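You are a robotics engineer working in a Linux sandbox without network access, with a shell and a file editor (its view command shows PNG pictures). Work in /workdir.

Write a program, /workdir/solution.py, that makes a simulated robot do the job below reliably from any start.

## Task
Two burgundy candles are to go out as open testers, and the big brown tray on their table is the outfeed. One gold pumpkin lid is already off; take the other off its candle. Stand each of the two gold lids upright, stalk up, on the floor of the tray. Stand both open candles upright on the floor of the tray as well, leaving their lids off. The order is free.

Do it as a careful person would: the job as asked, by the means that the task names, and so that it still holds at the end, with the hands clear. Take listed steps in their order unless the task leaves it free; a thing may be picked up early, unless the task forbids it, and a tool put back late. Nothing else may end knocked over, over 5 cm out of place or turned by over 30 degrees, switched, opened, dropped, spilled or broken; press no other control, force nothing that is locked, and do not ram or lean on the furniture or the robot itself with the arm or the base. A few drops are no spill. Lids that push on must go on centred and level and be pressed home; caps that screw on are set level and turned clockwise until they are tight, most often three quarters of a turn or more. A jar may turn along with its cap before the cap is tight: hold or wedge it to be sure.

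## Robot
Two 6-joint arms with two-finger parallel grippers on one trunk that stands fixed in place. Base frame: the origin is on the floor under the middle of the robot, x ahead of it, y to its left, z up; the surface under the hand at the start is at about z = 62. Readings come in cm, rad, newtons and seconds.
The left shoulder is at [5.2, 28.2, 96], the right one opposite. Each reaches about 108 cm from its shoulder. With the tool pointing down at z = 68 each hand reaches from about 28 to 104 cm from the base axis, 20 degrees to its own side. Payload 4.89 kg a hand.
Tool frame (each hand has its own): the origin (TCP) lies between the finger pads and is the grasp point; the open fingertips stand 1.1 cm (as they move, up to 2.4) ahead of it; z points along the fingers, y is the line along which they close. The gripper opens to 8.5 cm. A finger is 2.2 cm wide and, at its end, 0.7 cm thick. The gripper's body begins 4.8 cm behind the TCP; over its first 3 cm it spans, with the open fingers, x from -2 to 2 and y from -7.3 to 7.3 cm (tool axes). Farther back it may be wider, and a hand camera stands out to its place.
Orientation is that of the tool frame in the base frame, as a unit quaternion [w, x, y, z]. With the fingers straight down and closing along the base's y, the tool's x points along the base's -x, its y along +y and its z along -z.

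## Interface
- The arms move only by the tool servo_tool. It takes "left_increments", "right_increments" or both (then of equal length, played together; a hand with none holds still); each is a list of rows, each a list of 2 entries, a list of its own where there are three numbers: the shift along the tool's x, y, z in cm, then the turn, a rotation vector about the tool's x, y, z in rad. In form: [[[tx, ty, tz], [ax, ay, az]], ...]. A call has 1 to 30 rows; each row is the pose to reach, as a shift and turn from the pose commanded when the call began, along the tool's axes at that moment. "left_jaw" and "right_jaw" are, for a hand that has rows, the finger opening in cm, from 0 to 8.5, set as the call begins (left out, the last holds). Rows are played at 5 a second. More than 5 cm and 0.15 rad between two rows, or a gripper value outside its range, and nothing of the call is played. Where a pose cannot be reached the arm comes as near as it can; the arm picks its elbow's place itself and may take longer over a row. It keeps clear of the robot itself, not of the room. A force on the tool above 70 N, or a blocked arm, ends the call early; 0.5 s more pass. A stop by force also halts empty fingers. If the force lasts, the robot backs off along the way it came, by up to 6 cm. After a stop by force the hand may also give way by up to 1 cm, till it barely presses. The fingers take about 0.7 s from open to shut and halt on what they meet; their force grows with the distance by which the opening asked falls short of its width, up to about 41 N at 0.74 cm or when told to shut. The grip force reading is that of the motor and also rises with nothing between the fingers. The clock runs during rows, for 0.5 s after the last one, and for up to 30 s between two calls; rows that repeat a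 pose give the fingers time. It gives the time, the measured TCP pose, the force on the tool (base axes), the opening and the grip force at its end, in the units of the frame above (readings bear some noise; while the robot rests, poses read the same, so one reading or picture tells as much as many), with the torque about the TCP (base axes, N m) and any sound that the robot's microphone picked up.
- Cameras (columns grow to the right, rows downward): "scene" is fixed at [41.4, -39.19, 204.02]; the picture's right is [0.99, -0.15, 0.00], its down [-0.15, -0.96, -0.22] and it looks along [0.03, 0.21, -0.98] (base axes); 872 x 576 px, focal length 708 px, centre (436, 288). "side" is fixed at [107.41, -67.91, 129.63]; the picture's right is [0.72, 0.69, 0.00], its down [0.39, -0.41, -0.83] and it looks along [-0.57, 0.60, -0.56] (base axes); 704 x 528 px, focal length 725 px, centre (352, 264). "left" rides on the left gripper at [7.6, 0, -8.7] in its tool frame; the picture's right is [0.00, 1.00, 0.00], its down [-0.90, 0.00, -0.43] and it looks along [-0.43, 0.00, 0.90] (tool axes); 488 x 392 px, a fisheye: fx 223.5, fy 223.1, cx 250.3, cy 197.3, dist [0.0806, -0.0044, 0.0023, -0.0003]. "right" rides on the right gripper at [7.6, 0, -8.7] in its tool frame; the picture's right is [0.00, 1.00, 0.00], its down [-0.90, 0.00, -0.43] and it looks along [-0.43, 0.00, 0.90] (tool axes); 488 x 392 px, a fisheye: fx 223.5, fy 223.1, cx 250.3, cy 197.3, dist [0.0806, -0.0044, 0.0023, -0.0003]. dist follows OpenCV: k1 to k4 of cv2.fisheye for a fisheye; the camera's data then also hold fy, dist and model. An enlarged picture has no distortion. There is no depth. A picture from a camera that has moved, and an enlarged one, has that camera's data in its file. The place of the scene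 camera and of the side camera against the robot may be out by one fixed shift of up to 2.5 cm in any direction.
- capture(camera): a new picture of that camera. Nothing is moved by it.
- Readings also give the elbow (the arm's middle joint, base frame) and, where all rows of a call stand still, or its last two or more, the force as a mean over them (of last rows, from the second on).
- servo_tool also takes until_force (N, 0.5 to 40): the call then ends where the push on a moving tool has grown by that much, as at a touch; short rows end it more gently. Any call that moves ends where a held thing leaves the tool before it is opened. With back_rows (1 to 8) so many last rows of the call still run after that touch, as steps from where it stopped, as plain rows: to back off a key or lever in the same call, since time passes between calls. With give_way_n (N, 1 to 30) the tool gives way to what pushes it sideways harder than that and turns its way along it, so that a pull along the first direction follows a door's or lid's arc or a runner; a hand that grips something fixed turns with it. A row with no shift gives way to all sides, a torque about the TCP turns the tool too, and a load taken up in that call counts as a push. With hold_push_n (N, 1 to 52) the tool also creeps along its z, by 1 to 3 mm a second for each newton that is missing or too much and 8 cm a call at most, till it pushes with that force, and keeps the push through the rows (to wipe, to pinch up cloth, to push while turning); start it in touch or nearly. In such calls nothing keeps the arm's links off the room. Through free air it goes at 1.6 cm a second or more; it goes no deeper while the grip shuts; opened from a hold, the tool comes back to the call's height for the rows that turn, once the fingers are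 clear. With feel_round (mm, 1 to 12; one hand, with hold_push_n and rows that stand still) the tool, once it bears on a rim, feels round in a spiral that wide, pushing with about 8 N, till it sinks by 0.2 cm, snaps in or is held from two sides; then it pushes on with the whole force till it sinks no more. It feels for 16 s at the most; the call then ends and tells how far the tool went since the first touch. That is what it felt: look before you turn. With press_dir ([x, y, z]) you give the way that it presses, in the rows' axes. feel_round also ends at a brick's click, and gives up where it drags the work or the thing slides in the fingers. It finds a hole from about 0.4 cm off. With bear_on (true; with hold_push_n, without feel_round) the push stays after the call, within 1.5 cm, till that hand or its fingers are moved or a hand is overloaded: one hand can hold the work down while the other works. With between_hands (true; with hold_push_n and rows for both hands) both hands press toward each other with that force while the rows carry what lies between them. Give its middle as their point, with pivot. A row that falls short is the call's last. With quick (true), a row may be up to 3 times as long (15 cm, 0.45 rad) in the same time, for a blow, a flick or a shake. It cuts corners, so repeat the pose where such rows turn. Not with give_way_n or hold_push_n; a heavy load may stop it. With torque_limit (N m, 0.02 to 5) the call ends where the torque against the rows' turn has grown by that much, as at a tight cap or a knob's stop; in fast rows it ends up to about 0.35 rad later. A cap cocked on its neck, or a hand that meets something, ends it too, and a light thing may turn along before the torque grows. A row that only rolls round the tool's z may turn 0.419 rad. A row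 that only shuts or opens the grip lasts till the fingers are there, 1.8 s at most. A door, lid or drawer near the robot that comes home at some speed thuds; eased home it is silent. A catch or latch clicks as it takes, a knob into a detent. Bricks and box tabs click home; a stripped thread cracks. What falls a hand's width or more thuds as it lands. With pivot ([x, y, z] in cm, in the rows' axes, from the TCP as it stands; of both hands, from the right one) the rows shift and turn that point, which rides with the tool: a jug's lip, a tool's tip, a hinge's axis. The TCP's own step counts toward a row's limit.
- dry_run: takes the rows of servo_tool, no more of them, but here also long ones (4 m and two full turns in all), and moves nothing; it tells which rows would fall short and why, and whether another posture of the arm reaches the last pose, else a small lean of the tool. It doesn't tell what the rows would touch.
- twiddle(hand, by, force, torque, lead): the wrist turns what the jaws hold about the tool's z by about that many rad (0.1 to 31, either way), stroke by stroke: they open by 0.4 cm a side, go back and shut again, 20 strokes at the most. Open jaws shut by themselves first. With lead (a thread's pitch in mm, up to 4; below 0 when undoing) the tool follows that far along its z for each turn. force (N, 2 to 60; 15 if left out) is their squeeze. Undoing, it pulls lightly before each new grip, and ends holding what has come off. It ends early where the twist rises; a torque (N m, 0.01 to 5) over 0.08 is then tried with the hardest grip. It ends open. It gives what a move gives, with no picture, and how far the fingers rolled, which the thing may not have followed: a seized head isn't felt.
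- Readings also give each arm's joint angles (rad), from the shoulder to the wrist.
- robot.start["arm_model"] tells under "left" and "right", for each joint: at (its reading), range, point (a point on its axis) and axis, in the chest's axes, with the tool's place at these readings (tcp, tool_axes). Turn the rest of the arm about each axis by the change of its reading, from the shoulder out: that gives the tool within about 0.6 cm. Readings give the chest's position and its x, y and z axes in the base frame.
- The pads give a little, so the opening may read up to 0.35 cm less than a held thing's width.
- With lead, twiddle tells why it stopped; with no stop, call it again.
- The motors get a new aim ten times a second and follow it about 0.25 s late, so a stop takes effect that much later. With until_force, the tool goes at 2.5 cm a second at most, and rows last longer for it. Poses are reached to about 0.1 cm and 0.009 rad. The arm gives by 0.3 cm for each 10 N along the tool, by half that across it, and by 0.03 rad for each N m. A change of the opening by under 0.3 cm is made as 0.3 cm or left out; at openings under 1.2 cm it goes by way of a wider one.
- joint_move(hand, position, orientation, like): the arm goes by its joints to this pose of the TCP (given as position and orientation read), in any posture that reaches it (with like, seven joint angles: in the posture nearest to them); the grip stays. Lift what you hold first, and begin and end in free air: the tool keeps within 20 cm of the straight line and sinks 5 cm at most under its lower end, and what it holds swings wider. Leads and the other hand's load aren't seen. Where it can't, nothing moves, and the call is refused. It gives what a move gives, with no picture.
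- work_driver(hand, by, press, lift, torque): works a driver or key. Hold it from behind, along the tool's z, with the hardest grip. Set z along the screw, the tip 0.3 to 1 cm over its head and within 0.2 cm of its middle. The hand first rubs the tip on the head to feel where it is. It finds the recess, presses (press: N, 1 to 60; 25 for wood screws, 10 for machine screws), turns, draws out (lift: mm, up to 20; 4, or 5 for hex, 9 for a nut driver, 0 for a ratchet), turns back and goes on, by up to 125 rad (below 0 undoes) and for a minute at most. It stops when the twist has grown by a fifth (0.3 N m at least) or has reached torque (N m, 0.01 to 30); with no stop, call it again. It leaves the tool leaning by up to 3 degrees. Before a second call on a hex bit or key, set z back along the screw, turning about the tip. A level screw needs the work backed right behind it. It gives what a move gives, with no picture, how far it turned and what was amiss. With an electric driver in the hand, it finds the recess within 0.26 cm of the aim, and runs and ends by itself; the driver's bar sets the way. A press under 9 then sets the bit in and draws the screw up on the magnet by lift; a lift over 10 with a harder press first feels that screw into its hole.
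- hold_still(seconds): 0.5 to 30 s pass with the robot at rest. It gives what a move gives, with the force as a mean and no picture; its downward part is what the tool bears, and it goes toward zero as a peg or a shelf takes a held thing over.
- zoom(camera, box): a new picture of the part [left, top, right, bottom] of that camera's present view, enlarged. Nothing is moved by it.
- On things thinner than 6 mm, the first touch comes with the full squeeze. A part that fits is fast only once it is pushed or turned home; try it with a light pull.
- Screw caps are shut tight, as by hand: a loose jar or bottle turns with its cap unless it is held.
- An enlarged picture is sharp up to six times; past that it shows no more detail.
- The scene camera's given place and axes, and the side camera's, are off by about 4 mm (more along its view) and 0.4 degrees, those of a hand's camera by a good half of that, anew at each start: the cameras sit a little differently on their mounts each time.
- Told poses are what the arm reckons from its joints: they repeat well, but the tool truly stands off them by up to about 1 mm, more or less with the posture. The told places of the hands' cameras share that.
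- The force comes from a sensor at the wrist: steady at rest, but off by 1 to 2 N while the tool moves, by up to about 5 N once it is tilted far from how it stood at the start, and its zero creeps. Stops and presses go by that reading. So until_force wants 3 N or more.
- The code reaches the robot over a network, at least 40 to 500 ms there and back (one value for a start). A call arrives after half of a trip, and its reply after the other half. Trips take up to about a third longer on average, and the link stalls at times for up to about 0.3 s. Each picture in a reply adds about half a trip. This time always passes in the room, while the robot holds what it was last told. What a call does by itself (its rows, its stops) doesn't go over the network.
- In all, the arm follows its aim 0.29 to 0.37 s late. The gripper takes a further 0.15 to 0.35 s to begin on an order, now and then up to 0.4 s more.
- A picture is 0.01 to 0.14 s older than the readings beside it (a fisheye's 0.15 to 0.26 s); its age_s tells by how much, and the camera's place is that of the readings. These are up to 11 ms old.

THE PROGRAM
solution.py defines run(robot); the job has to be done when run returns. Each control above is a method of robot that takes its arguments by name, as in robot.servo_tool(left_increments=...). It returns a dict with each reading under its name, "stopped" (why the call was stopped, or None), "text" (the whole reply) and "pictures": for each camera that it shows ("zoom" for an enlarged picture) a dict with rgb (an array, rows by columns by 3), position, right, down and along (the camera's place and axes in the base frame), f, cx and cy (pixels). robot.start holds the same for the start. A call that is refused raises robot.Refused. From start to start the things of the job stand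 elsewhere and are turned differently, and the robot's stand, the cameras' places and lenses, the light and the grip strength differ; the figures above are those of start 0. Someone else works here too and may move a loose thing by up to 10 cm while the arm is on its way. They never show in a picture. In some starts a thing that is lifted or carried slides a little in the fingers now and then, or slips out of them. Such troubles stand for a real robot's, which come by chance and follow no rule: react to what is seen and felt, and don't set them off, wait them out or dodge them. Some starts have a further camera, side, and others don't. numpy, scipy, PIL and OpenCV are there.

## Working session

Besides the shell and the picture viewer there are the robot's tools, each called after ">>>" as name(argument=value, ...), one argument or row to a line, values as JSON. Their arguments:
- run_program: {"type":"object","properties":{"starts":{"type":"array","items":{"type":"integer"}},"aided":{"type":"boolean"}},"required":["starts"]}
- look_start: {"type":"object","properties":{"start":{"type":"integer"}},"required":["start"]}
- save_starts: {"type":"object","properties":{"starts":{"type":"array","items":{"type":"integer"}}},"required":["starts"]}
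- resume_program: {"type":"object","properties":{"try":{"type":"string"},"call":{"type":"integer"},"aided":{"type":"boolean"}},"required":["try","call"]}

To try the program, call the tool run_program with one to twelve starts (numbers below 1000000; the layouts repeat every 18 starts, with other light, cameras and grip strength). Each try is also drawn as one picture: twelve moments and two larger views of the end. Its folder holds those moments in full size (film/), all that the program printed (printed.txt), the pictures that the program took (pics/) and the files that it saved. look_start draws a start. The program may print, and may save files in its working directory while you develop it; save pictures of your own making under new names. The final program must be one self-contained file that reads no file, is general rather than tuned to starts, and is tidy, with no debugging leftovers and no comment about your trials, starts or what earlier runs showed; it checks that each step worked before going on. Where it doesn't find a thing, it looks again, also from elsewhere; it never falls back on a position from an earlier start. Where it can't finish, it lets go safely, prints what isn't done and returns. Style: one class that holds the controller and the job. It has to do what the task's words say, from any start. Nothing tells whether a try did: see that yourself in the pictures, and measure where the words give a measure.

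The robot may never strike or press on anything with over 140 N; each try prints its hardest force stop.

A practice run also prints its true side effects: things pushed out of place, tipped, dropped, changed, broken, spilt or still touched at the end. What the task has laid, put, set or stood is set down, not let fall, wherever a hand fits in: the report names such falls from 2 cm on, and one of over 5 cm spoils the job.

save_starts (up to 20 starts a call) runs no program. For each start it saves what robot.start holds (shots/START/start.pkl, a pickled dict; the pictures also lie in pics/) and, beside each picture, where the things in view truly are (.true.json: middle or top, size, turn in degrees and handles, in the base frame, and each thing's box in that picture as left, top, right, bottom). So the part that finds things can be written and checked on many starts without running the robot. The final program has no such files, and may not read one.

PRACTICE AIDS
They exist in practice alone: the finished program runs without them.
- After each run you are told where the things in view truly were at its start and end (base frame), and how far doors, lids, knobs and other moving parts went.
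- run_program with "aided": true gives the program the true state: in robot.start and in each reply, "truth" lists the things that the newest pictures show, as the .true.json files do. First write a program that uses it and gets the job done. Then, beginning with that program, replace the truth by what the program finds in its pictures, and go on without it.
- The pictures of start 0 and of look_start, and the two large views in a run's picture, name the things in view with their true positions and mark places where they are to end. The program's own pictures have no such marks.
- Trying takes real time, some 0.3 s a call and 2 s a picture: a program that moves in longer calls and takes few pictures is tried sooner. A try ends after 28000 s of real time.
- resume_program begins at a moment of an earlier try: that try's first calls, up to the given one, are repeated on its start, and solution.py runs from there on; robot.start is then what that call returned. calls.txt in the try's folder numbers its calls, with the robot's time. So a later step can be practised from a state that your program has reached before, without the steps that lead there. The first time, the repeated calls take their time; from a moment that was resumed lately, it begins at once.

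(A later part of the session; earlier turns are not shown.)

```bash
cd /workdir && ls && cat build.sh && wc -l src/* old/src_before_fallen/* && cat src/head.py src/motion.py
```

```text
build.sh
data.py
dropdata.py
ed.py
expbase.py
fallfit.py
falltest.py
mont.py
my
old
pics
plantest.py
runs
shots
showsurv.py
slides.py
solution.py
src
start0
stats.py
summ.py
survtest.py
sweep.py
traytest.py
tri.py
vis1.py
vistest.py
worst.py
#!/bin/bash
cd /workdir; cat src/{head,motion,vision,plan,job}.py src/${1:-tail}.py > solution.py; python3 -m pyflakes solution.py 2>/dev/null; python3 -c "import ast;ast.parse(open('solution.py').read())"; wc -l solution.py
   36 src/aided.py
   51 src/devtail.py
   54 src/exp_drop.py
  104 src/head.py
  232 src/job.py
   91 src/motion.py
  189 src/plan.py
    4 src/tail.py
  194 src/vision.py
   36 old/src_before_fallen/aided.py
   51 old/src_before_fallen/devtail.py
   54 old/src_before_fallen/exp_drop.py
   85 old/src_before_fallen/head.py
  232 old/src_before_fallen/job.py
   91 old/src_before_fallen/motion.py
  173 old/src_before_fallen/plan.py
    4 old/src_before_fallen/tail.py
  151 old/src_before_fallen/vision.py
 1832 total
"""Stand two open candles and their two pumpkin lids on the floor of the brown tray.

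Both hand cameras survey the table. Each thing is then sighted again from close by,
picked (a lid by its stalk, a candle by a pinch on its wall) and lowered into a free
quarter of the tray until it is felt to stand. What no single arm can bring to the tray
is passed on by way of a bare spot of the table. Units: cm, rad, N, in the base frame.
"""
from itertools import permutations, product
from types import SimpleNamespace

import cv2
import numpy as np
from scipy.spatial.transform import Rotation

UP = np.array([0.0, 0.0, 1.0])
SIDES = {"left": 1, "right": -1}

# The table and the tray.
TABLE_Z = 62.0
TRAY_FLOOR = 0.4
TRAY_HEIGHT = 10.5
TRAY_HALF = 19.5
TRAY_WALL = 1.5
QUARTERS = ((1, 1), (1, -1), (-1, 1), (-1, -1))

# The things, all round and of about one width. A fallen lid rests on its dome and stalk.
RADIUS = 5.4
OUTLINE_RADIUS = 5.2
FALLEN = "fallen lid"
FALLEN_TILT = np.radians(135.0)
FALLEN_Z = 4.9

# outline_z: height of the round outline seen from above. pinch: where the fingers take
# hold, from the middle of the foot (outward, upward) or, on a fallen lid, from the middle
# of the underside (across and along the fingers). jaw and hover: opening and height of the
# approach. held: openings that a good grip gives. pitches and rolls: leans of the hand in
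# degrees, the best first, and their costs per rad. headroom: left under a carried thing.
KINDS = {
    "lid": SimpleNamespace(
        height=7.0, body_height=4.2, outline_z=1.0, max_weight=3.0, pinch=(0.0, 6.6),
        jaw=4.0, hover=4.5, held=(1.2, 2.6), sides=(1,), headroom=4.0, landing_roll=0,
        pitches=(0, 8, 16, 24, 30), pitch_cost=20.0, rolls=(0,), roll_cost=0.0),
    "candle": SimpleNamespace(
        height=7.8, body_height=7.8, outline_z=7.8, max_weight=10.0, pinch=(5.1, 8.5),
        jaw=3.0, hover=4.5, held=(0.15, 1.0), sides=(1, -1), headroom=5.0, landing_roll=0,
        pitches=(0, 8, 16), pitch_cost=40.0, rolls=(0, 6), roll_cost=60.0),
    FALLEN: SimpleNamespace(
        height=8.8, body_height=8.8, max_weight=3.0, pinch=(2.4, 3.1),
        jaw=6.5, hover=7.0, held=(2.5, 5.5), sides=(1, -1), headroom=4.0, landing_roll=-62,
        pitches=(0, 16, -16), pitch_cost=20.0, rolls=(30, 20, 10, 0), roll_cost=15.0),
}
RIM_Z = TABLE_Z + KINDS["candle"].height
WALL_Z = TABLE_Z + TRAY_HEIGHT

# The arms: base axis (x, |y|), shoulder height, links, and the limits of easy reach.
ARM_BASE = (6.0, 42.0)
SHOULDER_Z = 96.0
WRIST_OFFSET = 13.4
WRIST_LINK = 10.0
TOOL_LENGTH = 24.2
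MAX_STRETCH = 80.3
MIN_RADIUS = 32.0
TRUNK_X = 17.5

# The hand in its tool frame, with spheres (x, y, z, radius) round it; FINGER_SPREAD is how
# far each sphere moves along y for each cm that the fingers open.
FULL_JAW = 8.5
EMPTY_WIDTH = 0.12
TIP_AHEAD = 2.35
FINGER_HALF = 1.1
HAND_SPHERES = np.array([
    [0, 0.2, 1.3, 1.2], [0, -0.2, 1.3, 1.2], [0, 2.6, -2.8, 1.6], [0, -2.6, -2.8, 1.6],
    [0, 5.7, -7.0, 1.8], [0, -5.7, -7.0, 1.8], [8.2, 0, -9.8, 3.0], [-5.0, 0, -11.0, 3.0],
    [0, 0, -12.0, 4.5], [0, 0, -18.0, 4.5], [0, 0, -25.0, 6.5]])
FINGER_SPREAD = np.array([0.5, -0.5, 0.35, -0.35] + [0.0] * 7)

# Places from which the hands survey the table; an idle hand waits at the first.
STATIONS = ({"left": (56.0, 38.0, 130.0), "right": (56.0, -38.0, 130.0)},
            {"left": (70.0, 10.0, 122.0), "right": (70.0, -56.0, 122.0)},
            {"left": (44.0, 52.0, 124.0), "right": (44.0, -14.0, 124.0)})
STATION_PITCH = 0.06
TRAVEL_Z = TABLE_Z + 22.0
YAWS = np.radians(np.arange(-100, 101, 10))
TABLE_MIDDLE = (60.0, 0.0)
WORKSPACE = ((8.0, -115.0), (118.0, 95.0))

MIN_FIT = 0.3
MAX_ROUNDS = 12
MAX_TRIES = 4


class CandleJob:
    """Controller and job. A step that fails its check raises RuntimeError."""

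    def __init__(self, robot):
        self.robot = robot
        self.state = robot.start
        self.white = {}
        self.tray = None
        self.things = []
        self.table_spots = None
        self.load = None
        self.tries = []

    # ------------------------------------------------------------------ motion

    @staticmethod
    def attitude(yaw, pitch=0.0, roll=0.0):
        """Fingers down, turned by yaw; pitch leans the fingertips away from the camera."""
        angles = np.stack(np.broadcast_arrays(yaw, np.pi - pitch, roll), axis=-1)
        return Rotation.from_euler("ZYX", angles)

    @staticmethod
    def arm_base(hand):
        return np.array([ARM_BASE[0], SIDES[hand] * ARM_BASE[1]])

    def pose(self, hand):
        w, x, y, z = self.state[hand + "_orientation"]
        return np.array(self.state[hand + "_position"], float), Rotation.from_quat([x, y, z, w])

    def height(self, hand):
        return self.state[hand + "_position"][2]

    def path(self, hand, position, rotation, shares):
        """Poses along a straight line that bends outward where it nears the arm's base."""
        start, start_rotation = self.pose(hand)
        base = self.arm_base(hand)
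        points = start + np.outer(shares, position - start)
        nearest = min(38.0, np.linalg.norm(start[:2] - base), np.linalg.norm(position[:2] - base))
        radii = np.linalg.norm(points[:, :2] - base, axis=1, keepdims=True)
        points[:, :2] = base + (points[:, :2] - base) * np.maximum(1.0, nearest / radii)
        begin, end = (self.angles_of(r) for r in (start_rotation, rotation))
        return points, self.attitude(*(begin + np.outer(shares, end - begin)).T)

    @staticmethod
    def angles_of(rotation):
        """Yaw, pitch and roll as attitude() takes them."""
        yaw, pitch, roll = (rotation * Rotation.from_euler("y", -np.pi)).as_euler("ZYX")
        return np.array([yaw, -pitch, -roll])

    def play(self, paths, jaw=None, **options):
        """Send poses to the arms; tell whether they were all played."""
        count = len(next(iter(paths.values()))[0])
        for first in range(0, count, 30):
            call = dict(options)
            for hand, (points, rotations) in paths.items():
                start, start_rotation = self.pose(hand)
                shifts = start_rotation.inv().apply(points[first:first + 30] - start)
                turns = (start_rotation.inv() * rotations[first:first + 30]).as_rotvec()
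                call[hand + "_increments"] = np.stack([shifts, turns], axis=1).tolist()
                if jaw is not None:
                    call[hand + "_jaw"] = jaw
            self.state = self.robot.servo_tool(**call)
            if self.state["stopped"]:
                return False
        return True

    def move(self, goals, step=4.0, jaw=None):
        """Ease hands through free air to their goals, {hand: (position, rotation)}."""
        rows = 0.0
        for hand, goal in goals.items():
            points, rotations = self.path(hand, *goal, np.linspace(0, 1, 21))
            rows = max(rows, 20 * np.linalg.norm(np.diff(points, axis=0), axis=1).max() / step,
                       20 * (rotations[:-1].inv() * rotations[1:]).magnitude().max() / 0.125)
        if rows < 0.03 and jaw is None:
            return
        shares = np.linspace(0, 1, max(3, int(np.ceil(1.5 * rows))) + 1)[1:]
        shares = shares ** 2 * (3 - 2 * shares)
        if not self.play({h: self.path(h, *goal, shares) for h, goal in goals.items()}, jaw):
            raise RuntimeError(f"a move was stopped ({self.state['stopped']})")
        for hand, (position, _) in goals.items():
            if np.linalg.norm(self.pose(hand)[0] - position) > 1.0:
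                raise RuntimeError(f"the {hand} hand did not reach its goal")

    def move_to_height(self, hand, z, step=3.0):
        position, rotation = self.pose(hand)
        self.move({hand: (np.append(position[:2], z), rotation)}, step)

    def feel_down(self, hand, position, rotation, step, force=4.0):
        """Creep toward a pose; tell whether the hand was stopped on the way."""
        rows = max(2, int(np.ceil(np.linalg.norm(position - self.pose(hand)[0]) / step)))
        path = self.path(hand, position, rotation, np.linspace(0, 1, rows + 1)[1:])
        return not self.play({hand: path}, until_force=force)

    def set_jaw(self, hand, opening):
        still = [[[0, 0, 0], [0, 0, 0]]] * 4
        self.state = self.robot.servo_tool(**{hand + "_increments": still, hand + "_jaw": opening})

    def take_station(self, station, hands):
        """Bring empty hands to their places of a station, with the fingers out of the view."""
        goals = {hand: (np.array(station[hand]), self.attitude(0.0, STATION_PITCH)) for hand in hands
                 if np.linalg.norm(self.pose(hand)[0] - station[hand]) > 1.0}
        if goals:
            self.move(goals, jaw=FULL_JAW)
```

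```bash
cd /workdir && cat src/vision.py
```

```text
    # ------------------------------------------------------------------ vision

    @staticmethod
    def project(picture, points):
        """Pixel places of points in a picture of a hand's fisheye camera."""
        offsets = points - picture["position"]
        x, y, z = (offsets @ picture[axis] for axis in ("right", "down", "along"))
        off_axis = np.hypot(x, y) + 1e-9
        angle = np.arctan2(off_axis, z)
        scale = angle * (1 + sum(k * angle ** (2 * i + 2) for i, k in enumerate(picture["dist"]))) / off_axis
        return picture["cx"] + picture["f"] * x * scale, picture["cy"] + picture["fy"] * y * scale

    @staticmethod
    def table_colour(rgb):
        """The colour of the white table: the least yellow of the bright, unclipped pixels."""
        pixels = rgb[::3, ::3].reshape(-1, 3)
        pixels = pixels[pixels.max(axis=1) < 250]
        pixels = pixels[pixels.min(axis=1) >= np.percentile(pixels.min(axis=1), 75)]
        blueness = pixels[:, 2] / (pixels[:, 0] + 1.0)
        return np.median(pixels[blueness >= np.percentile(blueness, 60)], axis=0)

    def look(self, hand, rebalance=False):
        """A picture from a hand's camera, with maps (0 to 1) of what each pixel looks like."""
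        picture = dict(self.robot.capture(camera=hand)["pictures"][hand])
        rgb = picture["rgb"].astype(np.float32)
        if rebalance or hand not in self.white:
            self.white[hand] = self.table_colour(rgb)
        rgb = cv2.GaussianBlur(rgb, (0, 0), 0.8) / self.white[hand]
        logs = np.log(rgb + 0.03)
        red, yellow, bright = logs[..., 0] - logs[..., 1], logs[..., 1] - logs[..., 2], rgb.max(axis=2)

        def ramp(values, zero, one):
            return np.clip((values - zero) / (one - zero), 0, 1)

        lit = ramp(bright, 0.04, 0.08)
        picture["candle"] = ramp(red, 0.15, 0.35) * ramp(red - 1.7 * yellow, 0.0, 0.2) * lit
        picture["lid"] = ramp(yellow, 0.04, 0.26) * ramp(red, 0.3, 0.16) * ramp(bright, 0.15, 0.3)
        picture["tray"] = ramp(red, 0.12, 0.28) * lit
        picture["table"] = ramp(np.hypot(red, yellow), 0.12, 0.06) * ramp(bright, 0.45, 0.6)
        shade = logs.mean(axis=2)
        picture["glitter"] = np.abs(shade - cv2.GaussianBlur(shade, (0, 0), 2.0))
        return picture

    def sample(self, picture, name, xy, z):
        """A map's values at points of the room; xy has the shape (rows, columns, 2)."""
        points = np.dstack([xy, np.broadcast_to(z, xy.shape[:2])])
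        u, v = (a.astype(np.float32) for a in self.project(picture, points))
        return cv2.remap(picture[name].astype(np.float32), u, v, cv2.INTER_LINEAR)

    @staticmethod
    def grid(low, high, cell):
        return np.dstack(np.meshgrid(*(np.arange(a, b, cell) for a, b in zip(low, high)), indexing="ij"))

    def outline_scores(self, picture, kind, foot, grid, band):
        """How well a thing's round outline fits at each point of a grid; 1 is a perfect fit."""
        spec = KINDS[kind]
        cell = grid[1, 0, 0] - grid[0, 0, 0]
        reach = np.arange(-int(8.0 / cell), int(8.0 / cell) + 1) * cell
        beyond = np.hypot(*np.meshgrid(reach, reach)) - OUTLINE_RADIUS

        def mean_over(plan, weights):
            return cv2.filter2D(plan, -1, weights / weights.sum(), borderType=cv2.BORDER_CONSTANT)

        plan = self.sample(picture, kind, grid, foot + spec.outline_z)
        near = np.maximum(band - np.abs(beyond), 0)
        scores = mean_over(plan, near * (beyond < 0)) - mean_over(plan, near * (beyond > 0))
        middle = 1.0 * (beyond < -1.5)
        if kind == "lid":
            glitter = self.sample(picture, "glitter", grid, foot + spec.outline_z)
            return scores * np.clip(mean_over(glitter, middle) / 0.03, 0, 1)
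        return scores * np.clip(mean_over(plan, middle) / 0.7, 0, 1)

    def find_pair(self, pictures, kind, feet):
        """Up to two things of a kind that the pictures agree on, standing at one of some heights."""
        grid = self.grid(*WORKSPACE, 0.5)
        scores = np.sort([[self.outline_scores(picture, kind, foot, grid, 1.8) for picture in pictures]
                          for foot in feet], axis=1)
        scores = 0.6 * scores[:, -1] + 0.4 * scores[:, -2]
        found = []
        while len(found) < 2 and scores.max() > MIN_FIT:
            level, row, column = np.unravel_index(scores.argmax(), scores.shape)
            found.append(self.new_thing(kind, grid[row, column], feet[level], scores.max()))
            scores[:, np.linalg.norm(grid - grid[row, column], axis=2) < 9.5] = 0
        return found

    def new_thing(self, kind, xy, foot, fit, heading=0.0):
        """A thing as found; what is raised stands on the tray's wall or on a candle."""
        if foot > TABLE_Z:
            foot = WALL_Z if self.to_wall(xy) < 3.0 else RIM_Z
        else:
            foot = self.ground(xy)
        return SimpleNamespace(kind=kind, xy=xy, foot=foot, heading=heading, fit=fit, settled=False)

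    def find_things(self, pictures):
        """The lids and candles; a lid at the height of a rim stands for its hidden candle too."""
        lids = self.find_pair(pictures, "lid", (TABLE_Z, RIM_Z, WALL_Z))
        candles = self.find_pair(pictures, "candle", (TABLE_Z,))
        for lid in lids:
            if lid.foot == RIM_Z and not any(self.rests_on(lid, candle) for candle in candles):
                candles.append(self.new_thing("candle", lid.xy, TABLE_Z, lid.fit))
        return lids, candles

    def fallen_scores(self, picture, poses, band):
        """How well a fallen lid, half a flattened ball, fits in each of some poses (x, y, heading)."""
        axes = Rotation.from_euler("ZY", np.c_[poses[:, 2], np.full(len(poses), FALLEN_TILT)]).apply(UP)[:, None]
        middles = np.c_[poses[:, :2], np.full(len(poses), TABLE_Z + FALLEN_Z + 0.2)][:, None]
        turns = np.linspace(0, 2 * np.pi, 20, endpoint=False)[:, None]
        normals = np.cross(middles - picture["position"],
                           np.cos(turns) * picture["right"] + np.sin(turns) * picture["down"])
        normals /= np.linalg.norm(normals, axis=2, keepdims=True)
        axial = (normals * axes).sum(axis=2, keepdims=True)
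        radial = OUTLINE_RADIUS * (normals - axial * axes)
        axial = KINDS["lid"].body_height * np.maximum(axial, 0)
        outline = middles + ((OUTLINE_RADIUS * radial + KINDS["lid"].body_height * axial * axes)
                             / np.sqrt((radial ** 2).sum(axis=2, keepdims=True) + axial ** 2))
        return self.edge_scores(picture, "lid", outline, normals, band)

    def edge_scores(self, picture, name, outlines, normals, band):
        """How much more of a map there is just inside each of some outlines than just outside."""
        scores = 0.0
        for offset, way in product((band / 3, band), (1, -1)):
            points = outlines - way * offset * normals
            scores = scores + way * self.sample(picture, name, points[..., :2], points[..., 2]).mean(axis=1) / 2
        return scores

    @staticmethod
    def refine(scorer, pictures, guess, stages, lever):
        """The best pose (x, y, turn) near a guess, from coarse to fine, and how well it fits."""
        pose = np.array(guess, float)
        for step, count in stages:
            steps = np.arange(-count, count + 1) * step
            poses = pose + np.stack(np.meshgrid(steps, steps, steps / lever), axis=-1).reshape(-1, 3)
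            scores = np.mean([scorer(picture, poses, max(1.0, 1.8 * step)) for picture in pictures], axis=0)
            pose = poses[scores.argmax()]
        return pose, scores.max()

    def fit_fallen(self, pictures, guess):
        return self.refine(self.fallen_scores, pictures, guess, ((1.0, 4), (0.4, 3), (0.12, 3)), 5.0)

    def find_fallen(self, pictures, lids):
        """The best fitting fallen lid away from the lids given, or None."""
        places = self.grid(*WORKSPACE, 2.0).reshape(-1, 2)
        for lid in lids:
            places = places[np.linalg.norm(places - lid.xy, axis=1) > 8.0]
        poses = np.array([np.c_[places, np.full(len(places), turn)] for turn in np.arange(8) * np.pi / 4])
        scores = np.sum([[self.fallen_scores(picture, row, 2.4) for row in poses] for picture in pictures], axis=0)
        pose, fit = self.fit_fallen(pictures, poses[np.unravel_index(scores.argmax(), scores.shape)])
        return self.new_thing(FALLEN, pose[:2], TABLE_Z, fit, pose[2]) if fit > 0.8 * MIN_FIT else None

    def tray_scores(self, picture, trays, band):
        """How well the tray's outline fits in each of some poses (x, y, yaw); 1 is perfect."""
        angles = trays[:, 2:] + np.repeat(np.arange(4) * np.pi / 2, 12)
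        along = np.tile(np.linspace(-0.85, 0.85, 12), 4)[:, None]
        normals = np.dstack([np.cos(angles), np.sin(angles), np.zeros_like(angles)])
        outlines = trays[:, None] * [1, 1, 0] + TRAY_HALF * (normals + along * np.cross(UP, normals))
        # A wall whose outside faces the camera ends at its foot, any other at its top.
        faces = ((picture["position"] - outlines) * normals).sum(axis=2) > 0
        outlines[..., 2] = np.where(faces, TABLE_Z + 0.5, WALL_Z)
        return self.edge_scores(picture, "tray", outlines, normals, band)

    def fit_tray(self, pictures, guess):
        return self.refine(self.tray_scores, pictures, guess, ((2.0, 6), (0.7, 3), (0.2, 3)), 25.0)

    def find_tray(self, pictures):
        grid = self.grid(*WORKSPACE, 1.0)
        best, best_score = None, MIN_FIT
        for picture in pictures:
            brown = self.sample(picture, "tray", grid, WALL_Z) > 0.5
            _, labels, stats, _ = cv2.connectedComponentsWithStats(brown.astype(np.uint8))
            for label in 1 + np.flatnonzero(stats[1:, cv2.CC_STAT_AREA] > TRAY_HALF ** 2):
                middle, _, angle = cv2.minAreaRect(grid[labels == label].astype(np.float32))
                tray, score = self.fit_tray(pictures, [*middle, np.radians(angle)])
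                if score > best_score:
                    best, best_score = tray, score
        return best

    def find_table_spots(self, pictures):
        """Places with bare table all round them, none farther off than a thing or the tray."""
        grid = self.grid(*WORKSPACE, 1.0)
        bare = np.sum([self.sample(picture, "table", grid, TABLE_Z) > 0.5 for picture in pictures], axis=0)
        bare = np.pad(bare > len(pictures) / 2, 1).astype(np.uint8)
        margin = cv2.distanceTransform(bare, cv2.DIST_L2, 5)[1:-1, 1:-1]
        far_x = max([self.tray[0]] + [thing.xy[0] for thing in self.things])
        return grid[::3, ::3][((margin > RADIUS + 2.5) & (grid[..., 0] < far_x))[::3, ::3]]

    def locate(self, picture, thing, foot):
        """Where near its last place a thing at this height fits best in a close picture, and how well."""
        grid = self.grid(thing.xy - 20.0, thing.xy + 20.0, 0.1)
        scores = self.outline_scores(picture, thing.kind, foot, grid, 1.4)
        scores[np.linalg.norm(grid - thing.xy, axis=2) > 12.0] = 0
        for other in self.things:
            if other is not thing and other.kind == thing.kind:
                scores[np.linalg.norm(grid - other.xy, axis=2) < 7.0] = 0
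        return grid[np.unravel_index(scores.argmax(), scores.shape)], scores.max()
```

```bash
cd /workdir && cat src/plan.py
```

```text
    # ---------------------------------------------------------------- planning

    @staticmethod
    def to_tray(tray, xy):
        """Points of the base frame in the frame of a tray (x, y, yaw)."""
        c, s = np.cos(tray[2]), np.sin(tray[2])
        return (np.asarray(xy) - tray[:2]) @ np.array([[c, -s], [s, c]])

    @staticmethod
    def from_tray(tray, uv):
        c, s = np.cos(tray[2]), np.sin(tray[2])
        return np.asarray(uv) @ np.array([[c, s], [-s, c]]) + tray[:2]

    def in_tray(self, xy):
        return np.abs(self.to_tray(self.tray, xy)).max() < TRAY_HALF - TRAY_WALL

    def to_wall(self, xy):
        """Level distance from the tray's wall, on either side of it."""
        off_middle = np.abs(self.to_tray(self.tray, xy)).max(axis=-1)
        return np.abs(off_middle - TRAY_HALF + TRAY_WALL / 2) - TRAY_WALL / 2

    def ground(self, xy):
        return TABLE_Z + TRAY_FLOOR * self.in_tray(xy)

    @staticmethod
    def rests_on(upper, lower):
        return upper.foot > lower.foot + 4.0 and np.linalg.norm(upper.xy - lower.xy) < 1.5 * RADIUS

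    def tries_at(self, kind, xy):
        """The grips with which a thing of this kind was already gone for at this place."""
        return [past.grip for past in self.tries if past.kind == kind and np.linalg.norm(past.xy - xy) < 3.0]

    def tool_pose(self, kind, xy, foot, side, yaw, pitch, roll=0.0):
        """TCP pose that pinches a thing; side is that of the tool's y on which the pinch lies."""
        outward, upward = KINDS[kind].pinch
        rotation = self.attitude(yaw, pitch, roll)
        if kind == FALLEN:
            offset = rotation.apply([0.0, side * outward, -upward]) + FALLEN_Z * UP
        else:
            offset = side * outward * self.attitude(yaw).apply([0.0, 1.0, 0.0]) - 1.3 * rotation.apply(UP)
            offset[..., 2] = upward - TIP_AHEAD * (1 - np.cos(pitch)) + FINGER_HALF * np.sin(pitch)
        offset[..., :2] += xy
        offset[..., 2] += foot
        return offset, rotation

    def arm_strain(self, hand, positions, rotations, yaws):
        """Cost of tool poses for an arm; infinite where it cannot take them with ease."""
        axes = rotations.apply(UP)
        wrists = positions - TOOL_LENGTH * axes
        out = wrists[:, :2] - self.arm_base(hand)
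        radius = np.maximum(np.linalg.norm(out, axis=1), WRIST_OFFSET)
        heading = np.arctan2(out[:, 1], out[:, 0]) + SIDES[hand] * np.arcsin(WRIST_OFFSET / radius)
        lean = np.arctan2(axes[:, 0] * np.cos(heading) + axes[:, 1] * np.sin(heading), -axes[:, 2])
        stretch = np.hypot(np.sqrt(radius ** 2 - WRIST_OFFSET ** 2) - WRIST_LINK * np.cos(lean),
                           wrists[:, 2] - WRIST_LINK * np.sin(lean) - SHOULDER_Z)
        twist = np.abs(yaws - heading)
        cost = 0.5 * np.maximum(stretch - 76, 0) + 0.2 * np.maximum(40 - radius, 0) + 0.5 * twist
        return np.where((stretch < MAX_STRETCH) & (radius > MIN_RADIUS) & (twist < 2.4), cost, np.inf)

    def crowding(self, positions, rotations, thing):
        """Cost of how near a hand that handles this thing comes to all else."""
        centres = HAND_SPHERES[:, :3] + np.outer(FINGER_SPREAD, [0.0, KINDS[thing.kind].jaw, 0.0])
        centres = positions[:, None] + np.einsum("nij,kj->nki", rotations.as_matrix(), centres)
        flat, z = centres[..., :2], centres[..., 2]
        solids = [(self.to_wall(flat), WALL_Z)]
        for other in self.things:
            if other is not thing:
                to_axis = np.linalg.norm(flat - other.xy, axis=-1)
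                solids.append((to_axis - 1.0, other.foot + KINDS[other.kind].height))
                solids.append((to_axis - RADIUS, other.foot + KINDS[other.kind].body_height))
        gaps = [np.hypot(np.maximum(beside, 0), np.maximum(z - top, 0)) for beside, top in solids]
        # Furniture may stand close behind the farthest thing on the table.
        far_x = max([self.tray[0] + TRAY_HALF] + [other.xy[0] + 11.0 for other in self.things])
        gaps += [far_x - flat[..., 0], flat[..., 0] - TRUNK_X]
        gap = (np.min(gaps, axis=0) - HAND_SPHERES[:, 3]).min(axis=1)
        return np.where(gap > 0.6, 2.0 * np.maximum(2.5 - gap, 0), np.inf)

    def pinch_costs(self, hand, thing, xy, foot, side, yaw, pitch, roll):
        """Costs of pinch poses, each with the way up from it to the travelling height."""
        positions, rotations = self.tool_pose(thing.kind, xy, foot, side, yaw, pitch, roll)
        raised = positions * [1, 1, 0] + UP * TRAVEL_Z
        return (self.crowding(positions, rotations, thing) + 0.5 * np.abs(yaw)
                + np.maximum(self.arm_strain(hand, positions, rotations, yaw),
                             self.arm_strain(hand, raised, rotations, yaw)))

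    def grips(self, thing, xy=None):
        """The best way to pick a thing for each hand, side and pitch of the pinch."""
        spec = KINDS[thing.kind]
        xy, foot = (thing.xy, thing.foot) if xy is None else (xy, TABLE_Z)
        found = []
        for hand, side, pitch in product(SIDES, spec.sides, np.radians(spec.pitches)):
            yaws = YAWS
            if thing.kind == FALLEN:
                yaws = [(thing.heading - side * np.pi / 2 + np.pi) % (2 * np.pi) - np.pi]
            yaws, rolls = (a.ravel() for a in np.meshgrid(yaws, side * np.radians(spec.rolls)))
            costs = self.pinch_costs(hand, thing, xy, foot, side, yaws, pitch, rolls)
            costs += spec.roll_cost * np.abs(rolls - rolls[0]) + spec.pitch_cost * abs(pitch)
            for past in self.tries_at(thing.kind, xy):
                costs += (past.hand == hand) * (0.5 + 2.0 * (np.abs(yaws - past.yaw) < 0.3))
            best = costs.argmin()
            if np.isfinite(costs[best]):
                found.append(SimpleNamespace(
                    hand=hand, side=side, pitch=pitch, yaw=yaws[best], roll=rolls[best],
                    landing_roll=side * np.radians(spec.landing_roll), cost=costs[best]))
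        return found

    def landing(self, grip, thing, spots, spot_costs):
        """The best of some spots at which to set down a thing in this grip."""
        index, yaws = (a.ravel() for a in np.meshgrid(np.arange(len(spots)), YAWS))
        feet = np.array([self.ground(spot) for spot in spots])[index]
        costs = spot_costs[index] + 0.2 * np.abs(yaws - grip.yaw) + self.pinch_costs(
            grip.hand, thing, spots[index], feet, grip.side, yaws, grip.pitch, grip.landing_roll)
        best = costs.argmin()
        return SimpleNamespace(grip=grip, xy=spots[index[best]], foot=feet[best], yaw=yaws[best],
                               roll=grip.landing_roll, quarter=None, cost=grip.cost + costs[best])

    def tray_spots(self, thing, quarter):
        """Spots in a quarter (sign, sign) of the tray, with a cost that is infinite if taken."""
        uv = np.array([(u, v) for u in (7.0, 8.0, 10.0) for v in (7.0, 8.0, 10.0)])
        spots = self.from_tray(self.tray, uv * quarter)
        costs = 0.5 * np.abs(uv - 8.0).sum(axis=1)
        return spots, np.where(self.room(spots, thing) > 1.8, costs, np.inf)

    def room(self, spots, thing):
        """Gap between this thing, were it at these spots, and the nearest other one."""
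        gaps = [np.linalg.norm(spots - other.xy, axis=1) - 2 * RADIUS
                for other in self.things if other is not thing]
        return np.min(gaps, axis=0, initial=np.inf)

    def best_landing(self, grips, thing, spots, costs):
        plans = [self.landing(grip, thing, spots, costs) for grip in grips if len(spots)]
        return min((p for p in plans if np.isfinite(p.cost)), key=lambda p: p.cost, default=None)

    def into_tray(self, thing, grips, quarter):
        plan = self.best_landing(grips, thing, *self.tray_spots(thing, quarter))
        if plan:
            plan.quarter = quarter
        return plan

    def bare_spots(self, thing):
        """Spots of the table with room for a thing, and a cost that favours those in easy reach."""
        spots = self.table_spots
        room = np.minimum(self.room(spots, thing), self.to_wall(spots) - RADIUS)
        costs = 0.1 * np.linalg.norm(spots - TABLE_MIDDLE, axis=1) + np.maximum(10.0 - room, 0)
        return spots[room > 4.0], costs[room > 4.0]

    def by_way_of_table(self, thing, grips, quarter):
        """A first leg to a bare spot of the table from which the quarter can be reached."""
        spots, costs = self.bare_spots(thing)
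        costs[np.linalg.norm(spots - thing.xy, axis=1) < 5.0] = np.inf
        for _ in range(4):
            plan = self.best_landing(grips, thing, spots, costs)
            if plan is None:
                break
            last = self.into_tray(thing, self.grips(thing, plan.xy), quarter)
            if last:
                plan.cost += last.cost + 15.0
                return plan
            costs[np.linalg.norm(spots - plan.xy, axis=1) < 8.0] = np.inf
        return None

    def best_way(self, thing, grips, quarter):
        """The plan that brings a thing nearer to a quarter of the tray, or None."""
        if np.isinf(self.tray_spots(thing, quarter)[1]).all():
            return None
        plans = [self.into_tray(thing, grips, quarter)]
        if plans[0] is None or plans[0].cost > 20.0:
            plans.append(self.by_way_of_table(thing, grips, quarter))
        return min(filter(None, plans), key=lambda p: p.cost, default=None)

    def next_transfer(self):
        """Share out the free quarters and give the first thing to move, with its plan."""
        waiting = [t for t in self.things if not t.settled and len(self.tries_at(t.kind, t.xy)) < MAX_TRIES]
        for thing in [t for t in waiting if t.kind == FALLEN]:
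            plan = self.best_landing(self.grips(thing), thing, *self.bare_spots(thing))
            if plan:
                return thing, plan
        waiting = sorted((t for t in waiting if t.kind != FALLEN),
                         key=lambda t: (not self.in_tray(t.xy), -round(t.foot), t.kind != "lid"))
        plans = []
        for thing in waiting:
            grips = self.grips(thing)
            plans.append([self.best_way(thing, grips, quarter) for quarter in QUARTERS])
        share = min(permutations(range(len(QUARTERS)), len(waiting)),
                    key=lambda s: sum(row[q].cost if row[q] else 1000.0 for row, q in zip(plans, s)))
        for thing, row, q in zip(waiting, plans, share):
            if row[q] and not any(self.rests_on(other, thing) for other in self.things):
                return thing, row[q]
        return None, None
```

```bash
cd /workdir && cat src/job.py src/tail.py src/devtail.py
```

```text
    # ------------------------------------------------------ keeping track of things

    def survey(self, least_stations):
        """Find the tray and the things, from further stations until all are accounted for."""
        pictures = []
        for count, station in enumerate(STATIONS, 1):
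            self.take_station(station, SIDES)
            pictures += [self.look(hand, rebalance=True) for hand in SIDES]
            tray = self.find_tray(pictures)
            lids, candles = self.find_things(pictures)
            if count >= least_stations and tray is not None and len(lids) == len(candles) == 2:
                break
        self.take_station(STATIONS[0], SIDES)
        if tray is None:
            raise RuntimeError("the tray is not to be seen")
        self.follow_tray(tray)
        settled = [thing for thing in self.things if thing.settled]
        self.things = lids + candles[:2]
        for thing in self.things:
            if thing.foot == TABLE_Z:
                thing.foot = self.ground(thing.xy)
                thing.settled = self.in_tray(thing.xy) and any(
                    old.kind == thing.kind and np.linalg.norm(old.xy - thing.xy) < 3.0 for old in settled)
        self.table_spots = self.find_table_spots(pictures)

    def follow_tray(self, tray):
        """Take on a new pose of the tray; what stands in it has gone along."""
        if self.tray is not None:
            tray[2] -= np.pi / 2 * np.round((tray[2] - self.tray[2]) / (np.pi / 2))
            for thing in self.things:
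                if self.in_tray(thing.xy):
                    thing.xy = self.from_tray(tray, self.to_tray(self.tray, thing.xy))
        self.tray = tray

    def tray_has_moved(self):
        """Look at the tray with both hands, and follow it if it fits clearly better elsewhere."""
        pictures = [self.look(hand) for hand in SIDES]
        tray, fit = self.fit_tray(pictures, self.tray)
        old_fit = np.mean([self.tray_scores(picture, self.tray[None], 1.0) for picture in pictures])
        shift = np.linalg.norm(tray[:2] - self.tray[:2]) + 12.0 * abs(tray[2] - self.tray[2])
        moved = shift > 2.0 and fit > max(old_fit + 0.1, MIN_FIT)
        if moved:
            self.follow_tray(tray)
        return moved

    def sight(self, hand, thing):
        """Place a thing anew from close by; tell how far it is from where it was thought to be."""
        picture = self.look(hand)
        xy, fit = self.locate(picture, thing, thing.foot)
        if fit < MIN_FIT - 0.1 * self.in_tray(xy):
            raise RuntimeError(f"the {thing.kind} is not where it was seen")
        if thing.kind == "lid" and thing.foot < RIM_Z and self.locate(picture, thing, RIM_Z)[1] > fit + 0.1:
            raise RuntimeError("the lid stands higher than it seemed to")
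        shift = xy - thing.xy
        for other in [t for t in self.things if t is thing or self.rests_on(thing, t)]:
            other.xy = other.xy + shift
        return np.linalg.norm(shift)

    # ---------------------------------------------------------------- handling

    def weight(self, hand):
        """Downward force on a hand at rest."""
        self.state = self.robot.hold_still(seconds=0.6)
        return -self.state[hand + "_mean force"][2]

    def holding(self):
        return self.load is not None and self.state[self.load.hand + "_width"] > EMPTY_WIDTH

    def check_held(self):
        if not self.holding():
            raise RuntimeError(f"the {self.load.thing.kind} is not in the fingers")

    def pick_pose(self, thing, grip):
        return self.tool_pose(thing.kind, thing.xy, thing.foot, grip.side, grip.yaw, grip.pitch, grip.roll)

    def landing_pose(self, thing, plan):
        return self.tool_pose(thing.kind, plan.xy, plan.foot, plan.grip.side, plan.yaw, plan.grip.pitch)

    def approach(self, thing, grip):
        """Bring the open fingers just over a thing; False if it now stands elsewhere."""
        planned = thing.xy
        for look in range(5):
            position, rotation = self.pick_pose(thing, grip)
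            position[2] = position[2] + 4.5 if look else TRAVEL_Z
            self.move({grip.hand: (position, rotation)}, jaw=KINDS[thing.kind].jaw)
            shift = self.sight(grip.hand, thing)
            if np.linalg.norm(thing.xy - planned) > 2.5:
                self.move_to_height(grip.hand, TRAVEL_Z)
                return False
            if look and shift < 0.5:
                return True
        raise RuntimeError(f"the {thing.kind} does not keep its place")

    def pick(self, thing, grip):
        """Feel down to a thing, pinch it, lift it a little and weigh it."""
        hand, spec = grip.hand, KINDS[thing.kind]
        position, rotation = self.pick_pose(thing, grip)
        self.move({hand: (np.append(position[:2], self.height(hand)), rotation)})
        empty = self.weight(hand)
        if self.feel_down(hand, position, rotation, step=0.4):
            if self.height(hand) > position[2] + 1.0:
                raise RuntimeError(f"the fingers met something above the {thing.kind}")
            self.move_to_height(hand, self.height(hand) + 0.25)
        self.set_jaw(hand, 0.0)
        if not spec.held[0] < self.state[hand + "_width"] < spec.held[1]:
            self.set_jaw(hand, max(spec.jaw, self.state[hand + "_width"] + 0.5))
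            raise RuntimeError(f"the fingers did not close on the {thing.kind} as they should")
        origin = SimpleNamespace(grip=grip, xy=thing.xy, foot=thing.foot, yaw=grip.yaw)
        self.load = SimpleNamespace(hand=hand, thing=thing, empty=empty, origin=origin)
        self.move_to_height(hand, self.height(hand) + 1.2, step=0.5)
        if self.weight(hand) - empty > spec.max_weight:
            raise RuntimeError(f"the {thing.kind} does not come free")
        self.check_held()

    def carry(self, thing, plan):
        """Lift the held thing clear of all that is on its way and bring it over its spot."""
        hand = plan.grip.hand
        position, rotation = self.landing_pose(thing, plan)
        way = np.linspace(self.pose(hand)[0][:2], plan.xy, 40)
        tops = [TABLE_Z + TRAY_HEIGHT] + [
            other.foot + KINDS[other.kind].height for other in self.things
            if other is not thing and np.linalg.norm(way - other.xy, axis=1).min() < 2 * RADIUS + 10.0]
        position[2] += max(tops) + KINDS[thing.kind].headroom - plan.foot
        self.move_to_height(hand, max(position[2], self.height(hand)))
        self.move({hand: (position, rotation)}, step=3.5)
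        self.check_held()

    def set_down(self, thing, plan):
        """Lower the held thing until it stands, let go and rise."""
        hand = plan.grip.hand
        position, rotation = self.landing_pose(thing, plan)
        touched = (self.feel_down(hand, position + 1.6 * UP, rotation, step=0.5, force=5.0)
                   or self.feel_down(hand, position - 1.0 * UP, rotation, step=0.2))
        self.check_held()
        # A thing that has swung in the fingers touches early, and rights itself under a light push.
        if 1.0 < self.height(hand) - position[2] < 5.0:
            touched = self.feel_down(hand, position - 1.0 * UP, rotation, step=0.2, force=10.0)
            self.check_held()
        if not touched or self.height(hand) > position[2] + 3.0:
            raise RuntimeError(f"the {thing.kind} did not come to stand at the expected height")
        self.release()
        thing.xy, thing.foot = plan.xy, plan.foot

    def release(self):
        """Hand the weight of a thing that touches over to the ground, open the fingers and rise."""
        hand = self.load.hand
        for _ in range(8):
            if self.weight(hand) - self.load.empty < 1.5:
                break
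            self.move_to_height(hand, self.height(hand) - 0.15)
        else:
            raise RuntimeError(f"the {self.load.thing.kind} still hangs in the fingers")
        self.set_jaw(hand, KINDS[self.load.thing.kind].jaw)
        self.load = None
        self.move_to_height(hand, TRAVEL_Z)

    def transfer(self, thing, plan):
        """Move one thing as planned, and see that it stands where it should."""
        hand = plan.grip.hand
        self.tries.append(SimpleNamespace(kind=thing.kind, xy=thing.xy, grip=plan.grip))
        self.take_station(STATIONS[0], [other for other in SIDES if other != hand])
        if not self.approach(thing, plan.grip):
            return
        self.pick(thing, plan.grip)
        self.carry(thing, plan)
        if plan.quarter and self.tray_has_moved():
            plan = self.into_tray(thing, [plan.grip], plan.quarter)
            if plan is None:
                raise RuntimeError("the tray was moved out of this hand's reach")
            self.carry(thing, plan)
        self.set_down(thing, plan)
        if self.sight(hand, thing) > 2.5:
            raise RuntimeError(f"the {thing.kind} does not stand where it was set down")
        thing.settled = self.in_tray(thing.xy)

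    def put_back(self):
        """Set the held thing down where it came from or, failing that, straight below the hand."""
        hand, thing, origin = self.load.hand, self.load.thing, self.load.origin
        try:
            if np.linalg.norm(self.pose(hand)[0] - self.landing_pose(thing, origin)[0]) > 2.5:
                self.carry(thing, origin)
            self.set_down(thing, origin)
        except RuntimeError:
            if self.holding():
                position, rotation = self.pose(hand)
                position[2] = TABLE_Z + KINDS[thing.kind].pinch_z - 1.0
                if not self.feel_down(hand, position, rotation, step=0.4):
                    raise RuntimeError(f"there is nothing under the {thing.kind} to stand it on")
                self.release()

    def clear_hands(self):
        """Empty the hands without letting anything fall, and raise them off the table."""
        if self.holding():
            self.put_back()
        self.load = None
        for hand in SIDES:
            if self.height(hand) < TRAVEL_Z - 0.5:
                self.move_to_height(hand, TRAVEL_Z)

    # --------------------------------------------------------------------- job

    def work(self):
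        """Move things as long as there is one to move; tell whether there was any."""
        for count in range(4 * MAX_TRIES):
            thing, plan = self.next_transfer()
            if thing is None:
                return count > 0
            self.transfer(thing, plan)
        return True

    def run(self):
        """Survey and work by turns, until a survey shows nothing more that can be done."""
        setbacks = 0
        for rounds_left in reversed(range(MAX_ROUNDS)):
            try:
                self.clear_hands()
                self.survey(least_stations=1 + setbacks // 2)
                if not rounds_left or not self.work():
                    break
            except (RuntimeError, self.robot.Refused) as setback:
                print(f"Setback: {setback}.")
                setbacks += 1
        self.report()

    def report(self):
        missing = {kind: 2 - sum(t.kind == kind and t.settled for t in self.things) for kind in KINDS}
        for kind, count in missing.items():
            if count:
                print(f"Not done: {count} of the two {kind}s could not be stood in the tray.")
        if not any(missing.values()):
            print("Done: both lids and both open candles stand in the tray.")


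def run(robot):
    CandleJob(robot).run()


class Spy:
    def __init__(s, robot):
        s.r = robot; s.start = robot.start; s.Refused = robot.Refused; s.log = open("log.txt", "w"); s.job = None; s.n = 0; s.rec = []
    def note(s, text):
        s.log.write("# " + text + "\n"); s.log.flush()
    def __getattr__(s, name):
        def f(**kw):
            import sys
            o = getattr(s.r, name)(**kw); s.n += 1
            frames = []; fr = sys._getframe(1)
            while fr and len(frames) < 6: frames.append(fr); fr = fr.f_back
            names = [fr.f_code.co_name for fr in frames]
            who = ">".join(n for n in names[::-1] if n not in ("run", "play", "work", "transfer", "<module>", "<listcomp>", "wrapped") and hasattr(CandleJob, n))
            if name == "capture":
                tag = "survey" if "survey" in names else "tray" if "tray_has_moved" in names else "sight " + frames[names.index("sight")].f_locals["thing"].kind
                s.rec.append(dict(tag=tag, cam=kw["camera"], pic=o["pictures"][kw["camera"]], truth=o.get("truth"), n=s.n,
                                  state={k: v for k, v in s.job.state.items() if k not in ("pictures", "truth", "text", "arm_model")}))
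            hs = [h for h in SIDES if h + "_increments" in kw] or ([s.job.load.hand] if s.job.load else [])
            line = f"{s.n} {name} {who}"
            if "time" in o:
                line += f" t={o['time']}"
                for h in hs:
                    line += f" {h[0]}{o[h+'_position']} F{o.get(h+'_mean force', o[h+'_contact_force'])} w{o[h+'_width']} g{o[h+'_grasp_force']}"
                    near = [t for t in o.get("truth", []) if "tilt" in t and "tray" not in t["name"] and np.linalg.norm(np.array(t["centre"]) - o[h+"_position"]) < 12]
                    for t in near: line += f" <{t['name'][0]} d{(np.array(t['centre']) - o[h+'_position']).round(1).tolist()} tilt{t['tilt']}>"
                if o["stopped"]: line += " STOP " + o["stopped"][:90]
                if "heard" in o: line += " HEARD " + str(o["heard"])
            s.log.write(line + "\n"); s.log.flush()
            return o
        return f

def run(robot):
    import pickle
    spy = Spy(robot)
    job = CandleJob(spy); spy.job = job
    def wrap(name, show):
        inner = getattr(job, name)
        def wrapped(*a, **k):
            r = inner(*a, **k); spy.note(name + " " + show(r, *a)); return r
        setattr(job, name, wrapped)
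    wrap("survey", lambda r, *a: f"tray {job.tray.round(2).tolist()} " + " ".join(f"{t.kind}{t.xy.round(1).tolist()}@{t.foot}{'S' * bool(t.settled)}" for t in job.things) + f" spots {len(job.table_spots)}")
    wrap("locate", lambda r, p, t, foot: f"{t.kind}@{foot} {r[0].round(2).tolist()} fit {r[1]:.2f}")
    wrap("fit_tray", lambda r, *a: f"{r[0].round(2).tolist()} fit {r[1]:.2f}")
    wrap("tray_has_moved", lambda r: str(r))
    wrap("next_transfer", lambda r: "none" if r[0] is None else f"{r[0].kind}{r[0].xy.round(1).tolist()} {r[1].grip.hand} side{r[1].grip.side} yaw{np.degrees(r[1].grip.yaw):.0f} pitch{np.degrees(r[1].grip.pitch):.0f} roll{np.degrees(r[1].grip.roll):.0f} -> {r[1].xy.round(1).tolist()} yaw{np.degrees(r[1].yaw):.0f} q{r[1].quarter} cost{r[1].cost:.0f}")
    try:
        job.run()
    finally:
        pickle.dump(spy.rec, open("rec.pkl", "wb"))
```

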